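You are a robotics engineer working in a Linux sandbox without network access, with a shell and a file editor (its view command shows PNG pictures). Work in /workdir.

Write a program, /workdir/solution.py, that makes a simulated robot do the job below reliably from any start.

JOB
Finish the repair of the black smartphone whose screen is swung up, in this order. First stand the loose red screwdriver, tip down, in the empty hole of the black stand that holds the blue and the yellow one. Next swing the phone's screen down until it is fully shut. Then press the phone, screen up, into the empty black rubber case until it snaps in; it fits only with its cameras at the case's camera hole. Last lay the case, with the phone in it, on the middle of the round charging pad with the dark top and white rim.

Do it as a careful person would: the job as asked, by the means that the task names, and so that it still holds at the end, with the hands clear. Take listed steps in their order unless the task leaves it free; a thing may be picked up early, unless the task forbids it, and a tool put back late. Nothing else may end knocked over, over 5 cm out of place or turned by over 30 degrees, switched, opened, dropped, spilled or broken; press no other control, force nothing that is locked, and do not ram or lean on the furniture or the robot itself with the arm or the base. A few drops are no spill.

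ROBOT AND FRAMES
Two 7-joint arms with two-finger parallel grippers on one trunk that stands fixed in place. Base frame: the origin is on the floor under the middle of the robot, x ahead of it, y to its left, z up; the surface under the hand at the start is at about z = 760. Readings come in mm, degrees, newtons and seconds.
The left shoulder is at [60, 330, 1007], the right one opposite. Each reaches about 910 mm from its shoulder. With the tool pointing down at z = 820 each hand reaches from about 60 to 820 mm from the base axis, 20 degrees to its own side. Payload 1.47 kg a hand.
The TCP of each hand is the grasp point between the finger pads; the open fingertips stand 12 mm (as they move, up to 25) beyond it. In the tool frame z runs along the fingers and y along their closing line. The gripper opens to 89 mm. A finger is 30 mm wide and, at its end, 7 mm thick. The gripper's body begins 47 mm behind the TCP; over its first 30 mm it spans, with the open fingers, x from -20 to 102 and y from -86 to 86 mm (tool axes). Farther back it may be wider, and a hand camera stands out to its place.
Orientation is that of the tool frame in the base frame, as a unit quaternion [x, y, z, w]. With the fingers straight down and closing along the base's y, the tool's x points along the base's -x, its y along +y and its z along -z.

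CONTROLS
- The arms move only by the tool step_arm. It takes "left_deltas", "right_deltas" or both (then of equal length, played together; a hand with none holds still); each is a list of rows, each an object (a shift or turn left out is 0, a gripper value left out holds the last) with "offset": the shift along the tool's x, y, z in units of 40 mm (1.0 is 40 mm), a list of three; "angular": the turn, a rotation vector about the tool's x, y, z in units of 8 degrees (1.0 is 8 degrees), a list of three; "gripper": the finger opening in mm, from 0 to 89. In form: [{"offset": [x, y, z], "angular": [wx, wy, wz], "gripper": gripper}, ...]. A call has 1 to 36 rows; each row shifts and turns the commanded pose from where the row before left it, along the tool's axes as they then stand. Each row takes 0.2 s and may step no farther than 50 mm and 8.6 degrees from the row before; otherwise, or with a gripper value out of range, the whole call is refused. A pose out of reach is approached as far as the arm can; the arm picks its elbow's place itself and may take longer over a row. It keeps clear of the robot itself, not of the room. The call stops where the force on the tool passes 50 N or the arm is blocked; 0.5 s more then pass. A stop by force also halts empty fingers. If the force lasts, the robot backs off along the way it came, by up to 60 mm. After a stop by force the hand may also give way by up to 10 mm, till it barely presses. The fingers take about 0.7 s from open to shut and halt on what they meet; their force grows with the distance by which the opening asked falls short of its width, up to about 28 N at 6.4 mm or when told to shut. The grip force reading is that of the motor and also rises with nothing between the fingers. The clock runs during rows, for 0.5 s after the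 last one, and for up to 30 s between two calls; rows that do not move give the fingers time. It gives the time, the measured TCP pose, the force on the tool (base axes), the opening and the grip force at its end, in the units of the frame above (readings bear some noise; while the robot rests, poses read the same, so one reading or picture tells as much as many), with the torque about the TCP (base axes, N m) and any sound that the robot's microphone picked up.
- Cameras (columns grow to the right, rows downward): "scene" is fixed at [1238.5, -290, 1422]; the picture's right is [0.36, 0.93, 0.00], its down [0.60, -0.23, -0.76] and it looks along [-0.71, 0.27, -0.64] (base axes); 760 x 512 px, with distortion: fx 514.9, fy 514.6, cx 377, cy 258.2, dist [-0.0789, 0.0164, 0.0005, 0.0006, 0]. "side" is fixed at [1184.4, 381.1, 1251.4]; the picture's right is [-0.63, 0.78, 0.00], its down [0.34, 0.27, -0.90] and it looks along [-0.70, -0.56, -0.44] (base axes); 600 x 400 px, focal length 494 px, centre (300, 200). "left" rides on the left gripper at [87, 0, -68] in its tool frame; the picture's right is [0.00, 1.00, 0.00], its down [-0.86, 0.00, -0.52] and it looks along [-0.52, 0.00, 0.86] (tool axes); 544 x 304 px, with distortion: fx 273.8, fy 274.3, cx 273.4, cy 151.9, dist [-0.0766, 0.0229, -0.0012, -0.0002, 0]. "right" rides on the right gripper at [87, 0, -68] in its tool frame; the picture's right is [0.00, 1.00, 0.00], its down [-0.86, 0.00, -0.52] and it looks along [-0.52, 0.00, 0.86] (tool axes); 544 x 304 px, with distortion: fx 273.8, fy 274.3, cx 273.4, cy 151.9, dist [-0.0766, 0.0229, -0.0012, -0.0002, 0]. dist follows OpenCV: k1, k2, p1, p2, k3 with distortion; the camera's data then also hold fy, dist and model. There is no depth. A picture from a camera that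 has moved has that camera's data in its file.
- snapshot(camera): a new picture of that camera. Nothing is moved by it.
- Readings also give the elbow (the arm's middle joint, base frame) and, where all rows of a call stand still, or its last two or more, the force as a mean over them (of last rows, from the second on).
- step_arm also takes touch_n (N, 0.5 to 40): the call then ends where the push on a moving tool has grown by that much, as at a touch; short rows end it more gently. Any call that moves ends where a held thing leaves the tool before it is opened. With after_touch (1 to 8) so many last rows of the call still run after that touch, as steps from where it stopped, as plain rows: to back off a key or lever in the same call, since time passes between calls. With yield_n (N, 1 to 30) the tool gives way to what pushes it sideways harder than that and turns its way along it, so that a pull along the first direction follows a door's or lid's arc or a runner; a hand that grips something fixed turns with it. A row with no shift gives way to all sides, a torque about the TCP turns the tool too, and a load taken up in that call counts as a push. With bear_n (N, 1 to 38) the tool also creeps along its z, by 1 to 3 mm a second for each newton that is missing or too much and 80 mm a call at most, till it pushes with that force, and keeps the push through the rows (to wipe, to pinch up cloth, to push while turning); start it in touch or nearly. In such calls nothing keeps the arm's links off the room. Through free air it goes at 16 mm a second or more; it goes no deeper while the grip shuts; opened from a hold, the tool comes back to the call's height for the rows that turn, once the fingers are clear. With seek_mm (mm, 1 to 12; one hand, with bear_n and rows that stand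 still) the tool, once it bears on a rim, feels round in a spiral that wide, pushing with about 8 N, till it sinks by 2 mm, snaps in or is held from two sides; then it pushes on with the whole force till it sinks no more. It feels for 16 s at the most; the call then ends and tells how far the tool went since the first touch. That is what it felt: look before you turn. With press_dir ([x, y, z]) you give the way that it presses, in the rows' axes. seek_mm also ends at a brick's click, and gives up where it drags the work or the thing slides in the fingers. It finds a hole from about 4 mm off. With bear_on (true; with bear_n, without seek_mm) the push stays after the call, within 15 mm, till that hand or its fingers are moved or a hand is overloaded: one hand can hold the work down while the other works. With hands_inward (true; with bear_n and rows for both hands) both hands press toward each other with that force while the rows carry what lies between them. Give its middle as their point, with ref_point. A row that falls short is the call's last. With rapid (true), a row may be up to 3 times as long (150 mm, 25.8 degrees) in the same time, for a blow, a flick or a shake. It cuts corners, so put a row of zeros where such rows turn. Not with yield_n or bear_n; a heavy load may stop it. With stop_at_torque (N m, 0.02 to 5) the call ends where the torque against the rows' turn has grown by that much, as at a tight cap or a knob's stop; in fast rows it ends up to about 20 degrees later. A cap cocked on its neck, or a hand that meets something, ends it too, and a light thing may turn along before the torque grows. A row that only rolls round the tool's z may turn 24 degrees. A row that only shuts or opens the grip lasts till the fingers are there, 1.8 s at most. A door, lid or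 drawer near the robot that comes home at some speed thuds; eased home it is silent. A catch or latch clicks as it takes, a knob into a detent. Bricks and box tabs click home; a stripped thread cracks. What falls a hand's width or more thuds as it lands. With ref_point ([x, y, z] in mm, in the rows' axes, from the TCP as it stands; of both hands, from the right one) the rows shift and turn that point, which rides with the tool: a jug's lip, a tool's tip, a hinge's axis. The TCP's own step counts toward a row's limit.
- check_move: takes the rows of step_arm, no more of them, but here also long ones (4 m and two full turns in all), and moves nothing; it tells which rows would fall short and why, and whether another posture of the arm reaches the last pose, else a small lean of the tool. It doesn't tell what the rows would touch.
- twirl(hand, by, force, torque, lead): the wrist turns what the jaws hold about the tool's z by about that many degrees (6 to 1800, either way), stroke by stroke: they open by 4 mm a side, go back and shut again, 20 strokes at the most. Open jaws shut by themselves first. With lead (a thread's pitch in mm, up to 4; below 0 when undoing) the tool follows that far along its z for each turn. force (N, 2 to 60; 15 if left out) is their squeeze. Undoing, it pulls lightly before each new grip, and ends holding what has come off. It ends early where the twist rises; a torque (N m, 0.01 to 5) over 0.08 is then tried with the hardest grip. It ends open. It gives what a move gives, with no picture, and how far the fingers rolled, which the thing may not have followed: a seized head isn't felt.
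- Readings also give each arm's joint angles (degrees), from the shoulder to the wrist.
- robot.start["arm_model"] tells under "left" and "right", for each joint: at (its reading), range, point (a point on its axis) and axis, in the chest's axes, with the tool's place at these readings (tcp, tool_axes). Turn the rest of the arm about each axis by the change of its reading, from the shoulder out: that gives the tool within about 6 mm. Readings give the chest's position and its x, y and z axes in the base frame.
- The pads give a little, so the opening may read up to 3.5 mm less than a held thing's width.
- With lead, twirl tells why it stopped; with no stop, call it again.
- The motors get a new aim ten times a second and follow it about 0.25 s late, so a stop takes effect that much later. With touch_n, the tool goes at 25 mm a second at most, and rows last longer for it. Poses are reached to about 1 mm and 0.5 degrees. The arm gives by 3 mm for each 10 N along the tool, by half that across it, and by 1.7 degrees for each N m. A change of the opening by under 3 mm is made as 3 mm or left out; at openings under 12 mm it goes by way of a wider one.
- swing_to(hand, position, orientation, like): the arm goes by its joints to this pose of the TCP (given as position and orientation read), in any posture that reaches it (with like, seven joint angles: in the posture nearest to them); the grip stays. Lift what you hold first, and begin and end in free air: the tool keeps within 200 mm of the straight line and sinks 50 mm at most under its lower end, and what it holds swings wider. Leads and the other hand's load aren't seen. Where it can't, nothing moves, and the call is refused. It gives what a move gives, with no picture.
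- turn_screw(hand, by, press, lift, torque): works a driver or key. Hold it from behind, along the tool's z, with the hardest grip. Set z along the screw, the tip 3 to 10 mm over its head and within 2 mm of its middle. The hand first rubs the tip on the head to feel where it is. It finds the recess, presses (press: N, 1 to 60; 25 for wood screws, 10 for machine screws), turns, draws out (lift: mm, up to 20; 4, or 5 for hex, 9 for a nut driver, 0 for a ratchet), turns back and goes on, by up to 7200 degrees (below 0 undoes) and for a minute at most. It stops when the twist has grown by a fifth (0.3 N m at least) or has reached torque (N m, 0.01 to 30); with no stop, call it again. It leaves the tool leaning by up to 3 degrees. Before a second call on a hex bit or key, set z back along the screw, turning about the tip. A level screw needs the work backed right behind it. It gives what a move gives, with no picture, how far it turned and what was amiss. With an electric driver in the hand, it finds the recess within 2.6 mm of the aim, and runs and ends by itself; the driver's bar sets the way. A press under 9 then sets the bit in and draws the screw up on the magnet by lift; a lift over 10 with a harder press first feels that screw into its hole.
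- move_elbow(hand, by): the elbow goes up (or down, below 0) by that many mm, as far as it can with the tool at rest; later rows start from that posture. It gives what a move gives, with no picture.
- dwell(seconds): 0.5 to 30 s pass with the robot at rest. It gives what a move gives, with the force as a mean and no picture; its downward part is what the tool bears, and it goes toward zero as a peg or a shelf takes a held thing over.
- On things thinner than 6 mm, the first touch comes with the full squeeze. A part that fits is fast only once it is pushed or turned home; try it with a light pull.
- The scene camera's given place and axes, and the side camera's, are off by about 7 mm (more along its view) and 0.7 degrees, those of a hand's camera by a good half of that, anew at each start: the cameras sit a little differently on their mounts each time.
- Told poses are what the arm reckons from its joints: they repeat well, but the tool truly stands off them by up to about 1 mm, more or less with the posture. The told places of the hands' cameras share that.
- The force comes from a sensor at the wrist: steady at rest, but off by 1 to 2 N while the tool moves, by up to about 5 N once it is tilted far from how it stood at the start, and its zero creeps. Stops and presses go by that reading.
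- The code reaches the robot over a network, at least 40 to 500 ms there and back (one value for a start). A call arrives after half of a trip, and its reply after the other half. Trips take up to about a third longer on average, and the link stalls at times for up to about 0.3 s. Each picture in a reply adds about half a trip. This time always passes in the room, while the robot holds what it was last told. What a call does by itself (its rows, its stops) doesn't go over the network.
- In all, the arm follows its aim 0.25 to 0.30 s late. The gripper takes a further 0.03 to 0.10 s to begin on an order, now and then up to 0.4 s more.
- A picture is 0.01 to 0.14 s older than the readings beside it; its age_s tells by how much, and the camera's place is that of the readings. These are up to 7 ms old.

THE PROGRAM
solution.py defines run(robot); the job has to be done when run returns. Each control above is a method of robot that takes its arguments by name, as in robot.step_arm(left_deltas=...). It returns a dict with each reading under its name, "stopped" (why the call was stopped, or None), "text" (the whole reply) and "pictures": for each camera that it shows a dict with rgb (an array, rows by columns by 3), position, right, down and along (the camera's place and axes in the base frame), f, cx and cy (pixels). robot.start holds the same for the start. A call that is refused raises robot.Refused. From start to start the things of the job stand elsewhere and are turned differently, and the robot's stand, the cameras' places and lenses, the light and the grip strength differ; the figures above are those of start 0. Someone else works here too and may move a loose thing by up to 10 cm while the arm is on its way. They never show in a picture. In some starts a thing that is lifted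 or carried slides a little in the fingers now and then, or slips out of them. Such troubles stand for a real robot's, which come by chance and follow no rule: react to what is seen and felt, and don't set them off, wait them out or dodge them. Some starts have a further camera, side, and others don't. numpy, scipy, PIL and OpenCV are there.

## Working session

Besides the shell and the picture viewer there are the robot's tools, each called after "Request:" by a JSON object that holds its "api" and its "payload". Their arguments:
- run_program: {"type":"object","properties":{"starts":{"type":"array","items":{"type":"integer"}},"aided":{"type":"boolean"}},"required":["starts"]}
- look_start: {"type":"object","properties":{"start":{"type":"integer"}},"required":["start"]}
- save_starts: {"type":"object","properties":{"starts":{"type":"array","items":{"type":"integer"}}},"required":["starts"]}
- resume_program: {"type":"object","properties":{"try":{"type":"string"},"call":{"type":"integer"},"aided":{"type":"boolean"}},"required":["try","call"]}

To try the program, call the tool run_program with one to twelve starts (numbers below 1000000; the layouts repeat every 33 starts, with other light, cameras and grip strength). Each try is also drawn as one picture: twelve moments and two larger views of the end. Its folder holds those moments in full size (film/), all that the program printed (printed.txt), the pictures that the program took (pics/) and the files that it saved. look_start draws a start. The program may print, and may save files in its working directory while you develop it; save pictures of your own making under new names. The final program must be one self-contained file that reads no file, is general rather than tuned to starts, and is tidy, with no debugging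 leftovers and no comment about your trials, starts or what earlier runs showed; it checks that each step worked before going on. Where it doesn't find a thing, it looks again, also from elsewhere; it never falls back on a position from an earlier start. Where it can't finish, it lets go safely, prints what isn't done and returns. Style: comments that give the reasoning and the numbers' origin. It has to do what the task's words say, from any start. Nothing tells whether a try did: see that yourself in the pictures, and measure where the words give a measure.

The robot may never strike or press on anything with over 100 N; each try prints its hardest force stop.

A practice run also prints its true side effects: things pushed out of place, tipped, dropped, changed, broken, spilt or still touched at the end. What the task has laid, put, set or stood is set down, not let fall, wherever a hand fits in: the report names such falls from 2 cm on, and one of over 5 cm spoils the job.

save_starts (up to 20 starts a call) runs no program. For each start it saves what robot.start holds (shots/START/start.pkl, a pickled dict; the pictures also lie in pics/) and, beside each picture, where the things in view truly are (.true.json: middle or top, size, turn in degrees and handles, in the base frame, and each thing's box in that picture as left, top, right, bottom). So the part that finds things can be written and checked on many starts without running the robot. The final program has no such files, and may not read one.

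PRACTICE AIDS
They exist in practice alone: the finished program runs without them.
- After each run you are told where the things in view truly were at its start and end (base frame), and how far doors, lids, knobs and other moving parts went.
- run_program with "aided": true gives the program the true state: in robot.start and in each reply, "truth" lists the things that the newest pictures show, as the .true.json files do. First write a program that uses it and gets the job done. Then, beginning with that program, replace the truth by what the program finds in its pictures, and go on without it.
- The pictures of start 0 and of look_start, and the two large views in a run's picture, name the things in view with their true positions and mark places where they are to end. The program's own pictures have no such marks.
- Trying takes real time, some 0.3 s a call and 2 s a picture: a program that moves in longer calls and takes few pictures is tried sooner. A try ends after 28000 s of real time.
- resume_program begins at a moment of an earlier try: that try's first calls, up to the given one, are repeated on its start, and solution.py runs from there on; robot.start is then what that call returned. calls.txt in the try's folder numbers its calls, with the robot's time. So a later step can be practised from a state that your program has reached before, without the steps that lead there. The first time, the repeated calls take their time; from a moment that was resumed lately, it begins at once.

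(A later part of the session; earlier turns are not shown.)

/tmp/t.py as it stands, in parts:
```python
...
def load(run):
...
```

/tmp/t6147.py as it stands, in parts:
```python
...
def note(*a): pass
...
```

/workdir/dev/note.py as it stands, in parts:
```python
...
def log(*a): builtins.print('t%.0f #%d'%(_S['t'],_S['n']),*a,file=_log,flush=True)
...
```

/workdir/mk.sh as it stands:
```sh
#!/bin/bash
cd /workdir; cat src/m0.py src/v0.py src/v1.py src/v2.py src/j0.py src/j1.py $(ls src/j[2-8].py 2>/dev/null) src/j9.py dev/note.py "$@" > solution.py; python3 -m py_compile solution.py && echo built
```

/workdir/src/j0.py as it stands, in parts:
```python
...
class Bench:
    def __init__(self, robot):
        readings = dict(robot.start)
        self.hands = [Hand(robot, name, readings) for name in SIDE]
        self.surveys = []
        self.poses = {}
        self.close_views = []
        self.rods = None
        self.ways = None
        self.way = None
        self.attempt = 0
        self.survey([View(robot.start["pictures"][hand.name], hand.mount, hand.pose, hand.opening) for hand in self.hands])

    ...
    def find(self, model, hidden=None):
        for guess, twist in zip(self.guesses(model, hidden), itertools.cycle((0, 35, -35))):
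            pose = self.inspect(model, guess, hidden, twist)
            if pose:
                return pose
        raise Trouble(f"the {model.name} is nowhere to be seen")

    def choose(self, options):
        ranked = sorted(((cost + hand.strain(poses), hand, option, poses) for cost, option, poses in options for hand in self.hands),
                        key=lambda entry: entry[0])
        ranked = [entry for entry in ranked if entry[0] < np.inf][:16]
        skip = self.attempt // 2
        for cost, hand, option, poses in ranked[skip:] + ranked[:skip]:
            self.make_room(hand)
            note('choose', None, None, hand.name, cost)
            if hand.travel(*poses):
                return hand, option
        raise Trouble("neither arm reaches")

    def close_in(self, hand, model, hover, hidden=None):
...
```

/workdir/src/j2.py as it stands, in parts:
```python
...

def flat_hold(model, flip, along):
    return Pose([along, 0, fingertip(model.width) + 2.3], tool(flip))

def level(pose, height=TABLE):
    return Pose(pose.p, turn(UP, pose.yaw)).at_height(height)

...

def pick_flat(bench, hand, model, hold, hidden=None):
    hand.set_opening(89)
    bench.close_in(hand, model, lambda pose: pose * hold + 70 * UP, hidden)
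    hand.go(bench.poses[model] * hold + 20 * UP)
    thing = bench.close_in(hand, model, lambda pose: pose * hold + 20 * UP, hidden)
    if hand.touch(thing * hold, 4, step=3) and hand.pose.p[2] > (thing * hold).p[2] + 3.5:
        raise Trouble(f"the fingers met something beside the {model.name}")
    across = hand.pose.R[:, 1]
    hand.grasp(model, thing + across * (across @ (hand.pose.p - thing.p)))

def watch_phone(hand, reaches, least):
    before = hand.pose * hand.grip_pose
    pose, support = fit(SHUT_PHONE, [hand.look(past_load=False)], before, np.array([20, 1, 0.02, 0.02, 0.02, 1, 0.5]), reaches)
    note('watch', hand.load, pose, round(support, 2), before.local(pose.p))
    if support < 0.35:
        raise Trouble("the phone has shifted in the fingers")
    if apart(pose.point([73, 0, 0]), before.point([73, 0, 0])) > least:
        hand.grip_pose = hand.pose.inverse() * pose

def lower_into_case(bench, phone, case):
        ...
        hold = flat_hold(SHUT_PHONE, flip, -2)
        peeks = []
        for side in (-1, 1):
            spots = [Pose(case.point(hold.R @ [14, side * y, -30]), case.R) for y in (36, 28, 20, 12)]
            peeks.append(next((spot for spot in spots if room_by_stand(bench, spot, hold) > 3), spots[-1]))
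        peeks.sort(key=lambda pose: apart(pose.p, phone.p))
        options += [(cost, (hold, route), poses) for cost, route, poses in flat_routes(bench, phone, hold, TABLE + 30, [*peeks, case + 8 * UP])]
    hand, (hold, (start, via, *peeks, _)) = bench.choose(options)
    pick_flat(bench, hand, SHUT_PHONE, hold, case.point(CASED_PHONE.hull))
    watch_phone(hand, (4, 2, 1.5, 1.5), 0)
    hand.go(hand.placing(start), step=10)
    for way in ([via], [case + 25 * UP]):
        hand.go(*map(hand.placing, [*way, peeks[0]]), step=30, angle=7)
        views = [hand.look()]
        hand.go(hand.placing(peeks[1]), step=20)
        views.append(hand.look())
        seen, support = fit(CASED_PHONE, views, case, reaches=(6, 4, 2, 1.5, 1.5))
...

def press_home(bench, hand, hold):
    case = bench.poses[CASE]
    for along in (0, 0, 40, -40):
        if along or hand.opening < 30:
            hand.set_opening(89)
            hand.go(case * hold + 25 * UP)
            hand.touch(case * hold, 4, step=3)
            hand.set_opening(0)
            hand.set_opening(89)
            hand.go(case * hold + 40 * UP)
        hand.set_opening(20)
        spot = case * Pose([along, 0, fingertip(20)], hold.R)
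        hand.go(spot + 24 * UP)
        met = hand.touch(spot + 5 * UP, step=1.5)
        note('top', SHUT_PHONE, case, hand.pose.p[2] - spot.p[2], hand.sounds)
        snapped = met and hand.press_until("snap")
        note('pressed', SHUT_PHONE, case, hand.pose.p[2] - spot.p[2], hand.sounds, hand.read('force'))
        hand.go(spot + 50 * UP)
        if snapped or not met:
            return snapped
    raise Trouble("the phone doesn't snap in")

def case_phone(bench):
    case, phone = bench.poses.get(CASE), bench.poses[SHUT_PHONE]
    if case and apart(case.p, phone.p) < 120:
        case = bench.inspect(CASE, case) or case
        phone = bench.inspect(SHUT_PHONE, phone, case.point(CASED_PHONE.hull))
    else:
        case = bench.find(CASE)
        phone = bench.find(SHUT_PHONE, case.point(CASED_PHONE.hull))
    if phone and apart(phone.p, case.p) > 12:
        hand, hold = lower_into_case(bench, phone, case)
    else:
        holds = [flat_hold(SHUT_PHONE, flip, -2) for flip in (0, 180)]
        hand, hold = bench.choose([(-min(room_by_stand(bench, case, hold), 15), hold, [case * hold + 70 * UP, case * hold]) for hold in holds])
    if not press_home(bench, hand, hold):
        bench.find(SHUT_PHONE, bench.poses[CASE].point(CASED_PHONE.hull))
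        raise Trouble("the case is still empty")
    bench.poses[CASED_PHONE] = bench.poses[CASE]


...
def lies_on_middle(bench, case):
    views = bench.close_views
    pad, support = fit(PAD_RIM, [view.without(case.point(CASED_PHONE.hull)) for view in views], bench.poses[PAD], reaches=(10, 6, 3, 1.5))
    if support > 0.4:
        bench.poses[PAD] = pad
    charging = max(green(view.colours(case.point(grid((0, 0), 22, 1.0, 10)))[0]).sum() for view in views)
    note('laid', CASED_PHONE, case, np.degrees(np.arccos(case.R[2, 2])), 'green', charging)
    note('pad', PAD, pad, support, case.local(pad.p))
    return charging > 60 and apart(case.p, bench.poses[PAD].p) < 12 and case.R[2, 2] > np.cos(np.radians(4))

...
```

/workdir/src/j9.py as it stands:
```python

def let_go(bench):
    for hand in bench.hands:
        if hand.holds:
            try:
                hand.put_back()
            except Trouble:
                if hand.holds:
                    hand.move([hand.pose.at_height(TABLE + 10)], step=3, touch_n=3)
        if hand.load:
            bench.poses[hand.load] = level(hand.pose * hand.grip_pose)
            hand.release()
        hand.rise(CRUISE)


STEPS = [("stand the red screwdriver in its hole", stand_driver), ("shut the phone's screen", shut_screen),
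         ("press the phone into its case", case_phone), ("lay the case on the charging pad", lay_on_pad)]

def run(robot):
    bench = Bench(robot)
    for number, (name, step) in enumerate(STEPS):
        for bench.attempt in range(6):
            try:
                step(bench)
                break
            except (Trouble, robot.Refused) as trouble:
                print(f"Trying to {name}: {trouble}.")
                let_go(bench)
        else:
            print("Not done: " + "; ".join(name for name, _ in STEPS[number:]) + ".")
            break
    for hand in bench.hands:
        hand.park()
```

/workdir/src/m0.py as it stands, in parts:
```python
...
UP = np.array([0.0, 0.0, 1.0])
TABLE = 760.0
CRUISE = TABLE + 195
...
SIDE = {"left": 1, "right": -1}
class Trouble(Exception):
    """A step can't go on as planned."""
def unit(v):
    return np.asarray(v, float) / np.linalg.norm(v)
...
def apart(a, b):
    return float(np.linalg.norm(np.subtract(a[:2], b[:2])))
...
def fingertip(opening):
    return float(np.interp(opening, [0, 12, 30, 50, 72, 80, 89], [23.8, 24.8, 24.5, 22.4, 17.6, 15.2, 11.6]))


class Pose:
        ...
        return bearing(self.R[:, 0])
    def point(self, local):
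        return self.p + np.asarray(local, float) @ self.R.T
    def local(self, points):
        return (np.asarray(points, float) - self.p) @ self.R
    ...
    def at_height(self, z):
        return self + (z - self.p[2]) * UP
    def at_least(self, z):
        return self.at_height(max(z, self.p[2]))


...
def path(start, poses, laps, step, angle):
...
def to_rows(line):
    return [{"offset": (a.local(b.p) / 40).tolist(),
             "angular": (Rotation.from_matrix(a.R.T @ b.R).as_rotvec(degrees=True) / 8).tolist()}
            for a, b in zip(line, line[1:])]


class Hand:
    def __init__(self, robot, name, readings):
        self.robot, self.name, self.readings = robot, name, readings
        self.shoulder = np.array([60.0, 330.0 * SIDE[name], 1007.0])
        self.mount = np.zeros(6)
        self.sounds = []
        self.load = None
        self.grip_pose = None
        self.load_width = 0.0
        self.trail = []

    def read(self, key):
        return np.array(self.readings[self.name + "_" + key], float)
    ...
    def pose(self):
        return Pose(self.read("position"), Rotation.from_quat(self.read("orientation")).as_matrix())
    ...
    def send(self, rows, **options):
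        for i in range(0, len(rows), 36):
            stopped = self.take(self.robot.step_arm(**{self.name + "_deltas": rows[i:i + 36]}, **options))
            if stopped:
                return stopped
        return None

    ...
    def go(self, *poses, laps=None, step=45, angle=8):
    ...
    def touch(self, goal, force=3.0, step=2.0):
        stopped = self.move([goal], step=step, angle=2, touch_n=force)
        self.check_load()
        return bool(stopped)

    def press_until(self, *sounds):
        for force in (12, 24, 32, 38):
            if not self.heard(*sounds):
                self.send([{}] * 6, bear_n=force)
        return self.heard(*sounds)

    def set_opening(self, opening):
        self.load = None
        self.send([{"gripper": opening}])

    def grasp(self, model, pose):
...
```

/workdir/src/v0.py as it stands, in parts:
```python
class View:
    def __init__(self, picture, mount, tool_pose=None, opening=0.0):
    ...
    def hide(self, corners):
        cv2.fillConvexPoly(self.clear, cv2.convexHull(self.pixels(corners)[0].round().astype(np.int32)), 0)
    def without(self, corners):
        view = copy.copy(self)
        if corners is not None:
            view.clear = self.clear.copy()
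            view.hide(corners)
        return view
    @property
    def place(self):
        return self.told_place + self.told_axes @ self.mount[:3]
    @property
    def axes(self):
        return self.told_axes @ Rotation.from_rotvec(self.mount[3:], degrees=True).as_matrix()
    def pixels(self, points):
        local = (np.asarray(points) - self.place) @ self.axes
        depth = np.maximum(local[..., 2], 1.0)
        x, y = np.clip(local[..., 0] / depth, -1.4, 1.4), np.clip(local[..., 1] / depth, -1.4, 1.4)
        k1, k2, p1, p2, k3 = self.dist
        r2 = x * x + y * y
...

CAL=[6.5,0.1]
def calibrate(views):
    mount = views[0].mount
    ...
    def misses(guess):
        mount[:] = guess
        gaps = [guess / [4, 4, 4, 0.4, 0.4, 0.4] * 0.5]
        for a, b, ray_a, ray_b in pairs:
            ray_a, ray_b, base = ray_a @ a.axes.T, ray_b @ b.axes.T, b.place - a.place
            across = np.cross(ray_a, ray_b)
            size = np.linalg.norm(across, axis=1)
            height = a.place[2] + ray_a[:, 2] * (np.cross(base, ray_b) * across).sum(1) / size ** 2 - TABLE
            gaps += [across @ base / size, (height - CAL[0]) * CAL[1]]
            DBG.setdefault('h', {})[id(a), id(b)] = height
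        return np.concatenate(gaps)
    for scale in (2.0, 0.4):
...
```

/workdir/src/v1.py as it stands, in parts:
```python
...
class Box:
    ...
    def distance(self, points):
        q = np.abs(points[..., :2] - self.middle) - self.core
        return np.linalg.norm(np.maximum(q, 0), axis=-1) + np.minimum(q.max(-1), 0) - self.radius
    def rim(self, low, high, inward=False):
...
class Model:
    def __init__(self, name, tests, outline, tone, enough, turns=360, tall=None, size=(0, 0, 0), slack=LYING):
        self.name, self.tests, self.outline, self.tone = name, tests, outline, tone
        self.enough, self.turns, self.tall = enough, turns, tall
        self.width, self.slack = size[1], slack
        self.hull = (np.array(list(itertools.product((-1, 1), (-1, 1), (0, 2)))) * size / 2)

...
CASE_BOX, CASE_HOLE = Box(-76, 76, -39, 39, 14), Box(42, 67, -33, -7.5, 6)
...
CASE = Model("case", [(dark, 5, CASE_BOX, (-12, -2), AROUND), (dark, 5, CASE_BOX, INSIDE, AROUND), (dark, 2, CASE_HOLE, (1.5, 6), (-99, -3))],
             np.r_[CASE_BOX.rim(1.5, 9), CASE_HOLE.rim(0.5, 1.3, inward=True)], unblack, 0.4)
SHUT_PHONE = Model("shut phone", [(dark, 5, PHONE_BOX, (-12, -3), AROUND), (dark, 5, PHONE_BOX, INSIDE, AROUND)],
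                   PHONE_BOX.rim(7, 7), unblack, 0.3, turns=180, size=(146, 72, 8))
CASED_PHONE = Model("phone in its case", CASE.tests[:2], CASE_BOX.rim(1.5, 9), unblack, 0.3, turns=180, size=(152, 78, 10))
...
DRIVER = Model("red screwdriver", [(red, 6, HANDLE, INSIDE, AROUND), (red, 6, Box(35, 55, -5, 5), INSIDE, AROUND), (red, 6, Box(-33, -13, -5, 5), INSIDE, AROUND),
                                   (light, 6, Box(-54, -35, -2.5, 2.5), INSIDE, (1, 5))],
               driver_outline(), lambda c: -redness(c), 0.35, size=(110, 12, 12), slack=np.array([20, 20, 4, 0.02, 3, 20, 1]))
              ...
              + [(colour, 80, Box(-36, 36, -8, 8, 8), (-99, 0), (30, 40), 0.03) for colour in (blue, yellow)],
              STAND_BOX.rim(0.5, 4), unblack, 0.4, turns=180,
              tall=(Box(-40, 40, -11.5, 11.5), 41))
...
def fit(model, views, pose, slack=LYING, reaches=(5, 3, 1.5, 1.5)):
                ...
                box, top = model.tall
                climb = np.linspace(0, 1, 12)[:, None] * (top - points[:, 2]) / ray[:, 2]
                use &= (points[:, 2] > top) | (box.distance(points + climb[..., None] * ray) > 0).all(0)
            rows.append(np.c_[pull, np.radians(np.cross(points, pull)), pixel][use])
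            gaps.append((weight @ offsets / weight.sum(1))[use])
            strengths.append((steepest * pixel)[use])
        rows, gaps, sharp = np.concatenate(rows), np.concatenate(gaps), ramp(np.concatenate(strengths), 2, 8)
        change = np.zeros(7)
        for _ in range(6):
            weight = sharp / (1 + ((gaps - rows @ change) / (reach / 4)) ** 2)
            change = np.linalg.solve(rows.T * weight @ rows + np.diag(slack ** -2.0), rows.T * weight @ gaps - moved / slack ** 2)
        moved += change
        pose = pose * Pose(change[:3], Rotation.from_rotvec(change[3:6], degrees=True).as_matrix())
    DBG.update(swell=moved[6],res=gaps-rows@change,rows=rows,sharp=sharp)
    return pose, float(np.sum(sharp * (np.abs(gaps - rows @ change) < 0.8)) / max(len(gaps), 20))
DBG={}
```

View /workdir/v/a.png

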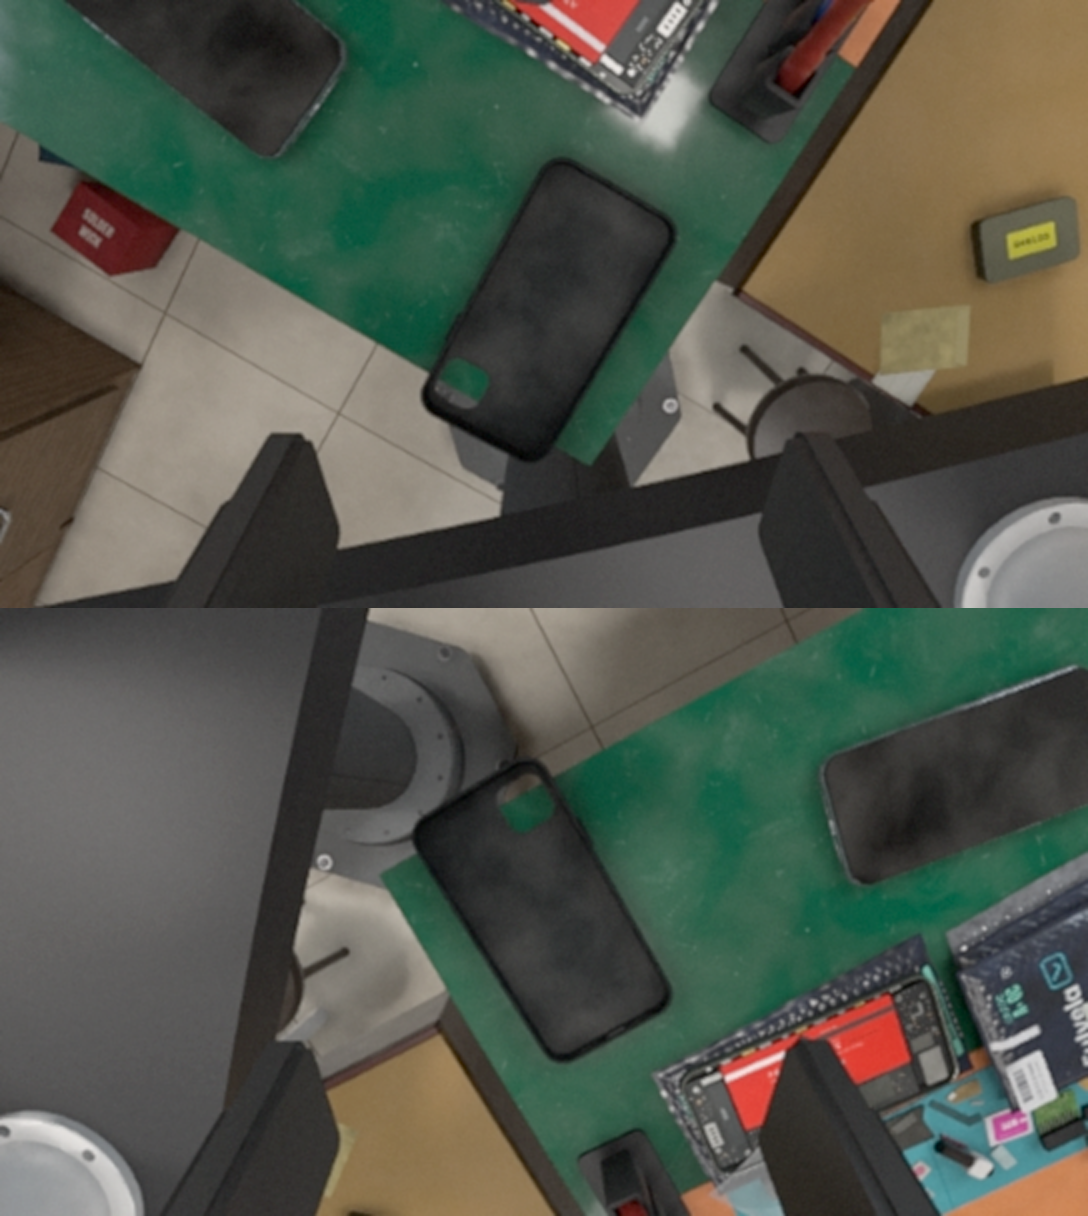

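```bash
cd /workdir && cp -r src old/src_028 && python3 - <<'EOF'
import re
def sub(f,a,b,n=1):
    s=open(f).read(); assert s.count(a)>=1,(f,a); open(f,'w').write(s.replace(a,b) if n==0 else s.replace(a,b,n))
sub('src/v0.py','CAL=[6.5,0.1]\n','')
sub('src/v0.py',"(height - CAL[0]) * CAL[1]]\n            DBG.setdefault('h', {})[id(a), id(b)] = height\n","(height - 6.5) * 0.1]\n")
sub('src/v1.py',"unblack, 0.4)\nSHUT","unblack, 0.27)\nSHUT")
sub('src/v1.py',"STAND_BOX.rim(0.5, 4), unblack, 0.4,","STAND_BOX.rim(0.5, 4), unblack, 0.27,")
sub('src/v1.py',"self.width, self.slack = size[1], slack","self.width, self.thickness, self.slack = size[1], size[2], slack")
sub('src/m0.py',"def __init__(self, robot, name, readings):\n        self.robot, self.name, self.readings = robot, name, readings","def __init__(self, robot, name, readings, sounds):\n        self.robot, self.name, self.readings, self.sounds = robot, name, readings, sounds")
sub('src/m0.py',"        self.sounds = []\n","")
sub('src/m0.py',"""    def point(self, local):""","""    @property
    def tilt(self):
        return np.degrees(np.arccos(min(abs(self.R[2, 2]), 1)))
    def point(self, local):""")
sub('src/j0.py',"""        readings = dict(robot.start)
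        self.hands = [Hand(robot, name, readings) for name in SIDE]""","""        readings, sounds = dict(robot.start), []
        self.hands = [Hand(robot, name, readings, sounds) for name in SIDE]""")
sub('src/j0.py',"""        skip = self.attempt // 2
""","""        skip = self.attempt // 2 % max(sum(entry[0] < ranked[0][0] + 8 for entry in ranked), 1)
""")
s=open('src/j2.py').read()
a=s.index('def pick_flat'); b=s.index('def watch_phone')
s=s[:a]+'''def feel_pose(hand, model, thing, hold):
    hand.set_opening(0)
    points = []
    for x, y in ((30, 0), (-30, 16), (-30, -16)):
        spot = thing * Pose([x, y, model.thickness + fingertip(0)], hold.R)
        hand.go(spot + 16 * UP)
        if not hand.touch(spot + -14 * UP, 2.5, step=1.5):
            raise Trouble(f"the {model.name} can't be felt where it was seen")
        points.append(hand.pose.point([0, 0, fingertip(0)]))
    hand.go(spot + 30 * UP)
    hand.set_opening(89)
    normal = unit(np.cross(points[1] - points[0], points[2] - points[0]))
    rise = ((points[0] - thing.p) @ normal - model.thickness - 0.5) / normal[2]
    felt = Pose(thing.p + rise * UP, Rotation.from_rotvec(np.cross(thing.R[:, 2], normal)).as_matrix() @ thing.R)
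    note('felt', model, felt, 'tilt', felt.tilt, 'seen', thing.p[2], thing.tilt)
    return level(felt) if felt.p[2] < TABLE + 2 else felt

def pick_flat(bench, hand, model, hold, case=None):
    hidden = case and case.point(CASED_PHONE.hull)
    hand.set_opening(89)
    thing = bench.close_in(hand, model, lambda pose: pose * hold + 70 * UP, hidden)
    if thing.tilt > 0.5 or thing.p[2] > TABLE + 0.5:
        bench.poses[model] = feel_pose(hand, model, thing, hold)
    hand.go(bench.poses[model] * hold + 20 * UP)
    thing = bench.close_in(hand, model, lambda pose: pose * hold + 20 * UP, hidden)
    grip = thing * hold
    if case and CASE_BOX.distance(case.local(thing.p)) < 0:
        grip = grip.at_least(ABOVE_RIM + fingertip(model.width))
    if hand.touch(grip, 4, step=3) and hand.pose.p[2] > grip.p[2] + 3.5:
        raise Trouble(f"the fingers met something beside the {model.name}")
    across = hand.pose.R[:, 1]
    hand.grasp(model, thing + across * (across @ (hand.pose.p - thing.p)))

'''+s[b:]
s=s.replace("pick_flat(bench, hand, SHUT_PHONE, hold, case.point(CASED_PHONE.hull))","pick_flat(bench, hand, SHUT_PHONE, hold, case)")
s=s.replace("\ndef flat_hold","ABOVE_RIM = TABLE + 11.3\n\ndef flat_hold",1)
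a=s.index('def press_home'); b=s.index('def case_phone')
s=s[:a]+'''def feel_screen(hand, case, hold, along):
    spot = case * Pose([along, 0, fingertip(20)], hold.R)
    hand.go(spot + 26 * UP)
    hand.touch(spot + 5 * UP, step=1.5)
    note('top', SHUT_PHONE, case, along, hand.pose.p[2] - spot.p[2], hand.sounds)
    return hand.pose.p[2] - spot.p[2]

def nudge_phone(hand, case, hold):
    slope = feel_screen(hand, case, hold, 40) - feel_screen(hand, case, hold, -40)
    high_end = np.sign(slope) * case.R[:, 0] * (abs(slope) > 2.5)
    grip = (case * hold + 35 * high_end).at_height(ABOVE_RIM + fingertip(SHUT_PHONE.width)) if high_end.any() else case * hold
    hand.rise(grip.p[2] + 30)
    hand.set_opening(89)
    hand.go(grip + 25 * UP)
    hand.touch(grip, 4, step=3)
    hand.set_opening(0)
    note('nudge', None, None, slope, hand.opening)
    if high_end.any():
        hand.go(grip + 2 * UP, grip + 2 * UP + -6 * high_end, grip + -6 * high_end, step=2)
    hand.set_opening(89)
    hand.go(hand.pose + 35 * UP)

def press_home(bench, hand, hold):
    case = bench.poses[CASE]
    for _ in range(4):
        hand.set_opening(20)
        if feel_screen(hand, case, hold, 0) < 6.5:
            return False
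        if hand.press_until("snap"):
            note('pressed', SHUT_PHONE, case, hand.pose.p[2] - fingertip(20) - TABLE, hand.sounds, hand.read('force'))
            hand.go(hand.pose + 40 * UP)
            return True
        nudge_phone(hand, case, hold)
    raise Trouble("the phone doesn't snap in")

'''+s[b:]
s=s.replace("case.R[2, 2] > np.cos(np.radians(4))","case.tilt < 5").replace("np.degrees(np.arccos(case.R[2, 2]))","case.tilt")
s=s.replace("""        bench.find(SHUT_PHONE, bench.poses[CASE].point(CASED_PHONE.hull))
""","""        hand.rise(CRUISE)
        bench.find(SHUT_PHONE, bench.poses[CASE].point(CASED_PHONE.hull))
""")
open('src/j2.py','w').write(s)
sub('src/j9.py','range(6)','range(8)')
EOF
cat > dev/x_drop.py <<'EOF'
# deliberate drops: each model once, where it first comes within a random distance of its goal
_D={}
_move=Hand.move
def _dropmove(self,poses,laps=None,step=45,angle=8,**o):
    if self.holds and self.load in _D and not o:
        line=path(self.pose,poses,laps or [0]*len(poses),step,angle); goal,d=_D[self.load]
        fine=path(self.pose,poses,laps or [0]*len(poses),4,angle)
        g=np.array(_T[goal].get('centre',_T[goal].get('top')),float)
        hit=[i for i,p in enumerate(fine) if apart((p*self.grip_pose).p,g)<d and (p*self.grip_pose).p[2]>TABLE+18]
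        if hit and hit[0]>0:
            k=int(np.argmin([np.linalg.norm(p.p-fine[hit[0]].p) for p in line]))
            self.send(to_rows(line[:max(k,1)]+path(line[max(k,1)-1],[fine[hit[0]]],[0],45,8)[1:])); self.trail+=[self.pose]
            log('DROP',self.load.name,d,(self.pose*self.grip_pose).p-g); del _D[self.load]
            self.send([{'gripper':min(self.opening+9,89)}]); self.send([{'gripper':0}]); return 'the held thing left the tool'
    return _move(self,poses,laps,step,angle,**o)
Hand.move=_dropmove
_run0=_run
def _run(robot):
    rng=np.random.default_rng(int(abs(sum(robot.start['left_position'])+sum(robot.start['right_position']))*10)+SEED)
    if 'p' in WHAT: _D[SHUT_PHONE]=('black phone case',rng.uniform(*P_RANGE))
    if 'c' in WHAT: _D[CASED_PHONE]=('charging pad',rng.uniform(*C_RANGE))
    if 'd' in WHAT: _D[DRIVER]=('black driver stand',rng.uniform(*D_RANGE))
    else: STEPS[0]=('look',check_stand)
    _run0(robot)
SEED=0; WHAT='pc'; P_RANGE=(5,60); C_RANGE=(10,300); D_RANGE=(40,400)
EOF
./mk.sh dev/x_drop.py
```

```text
built
```

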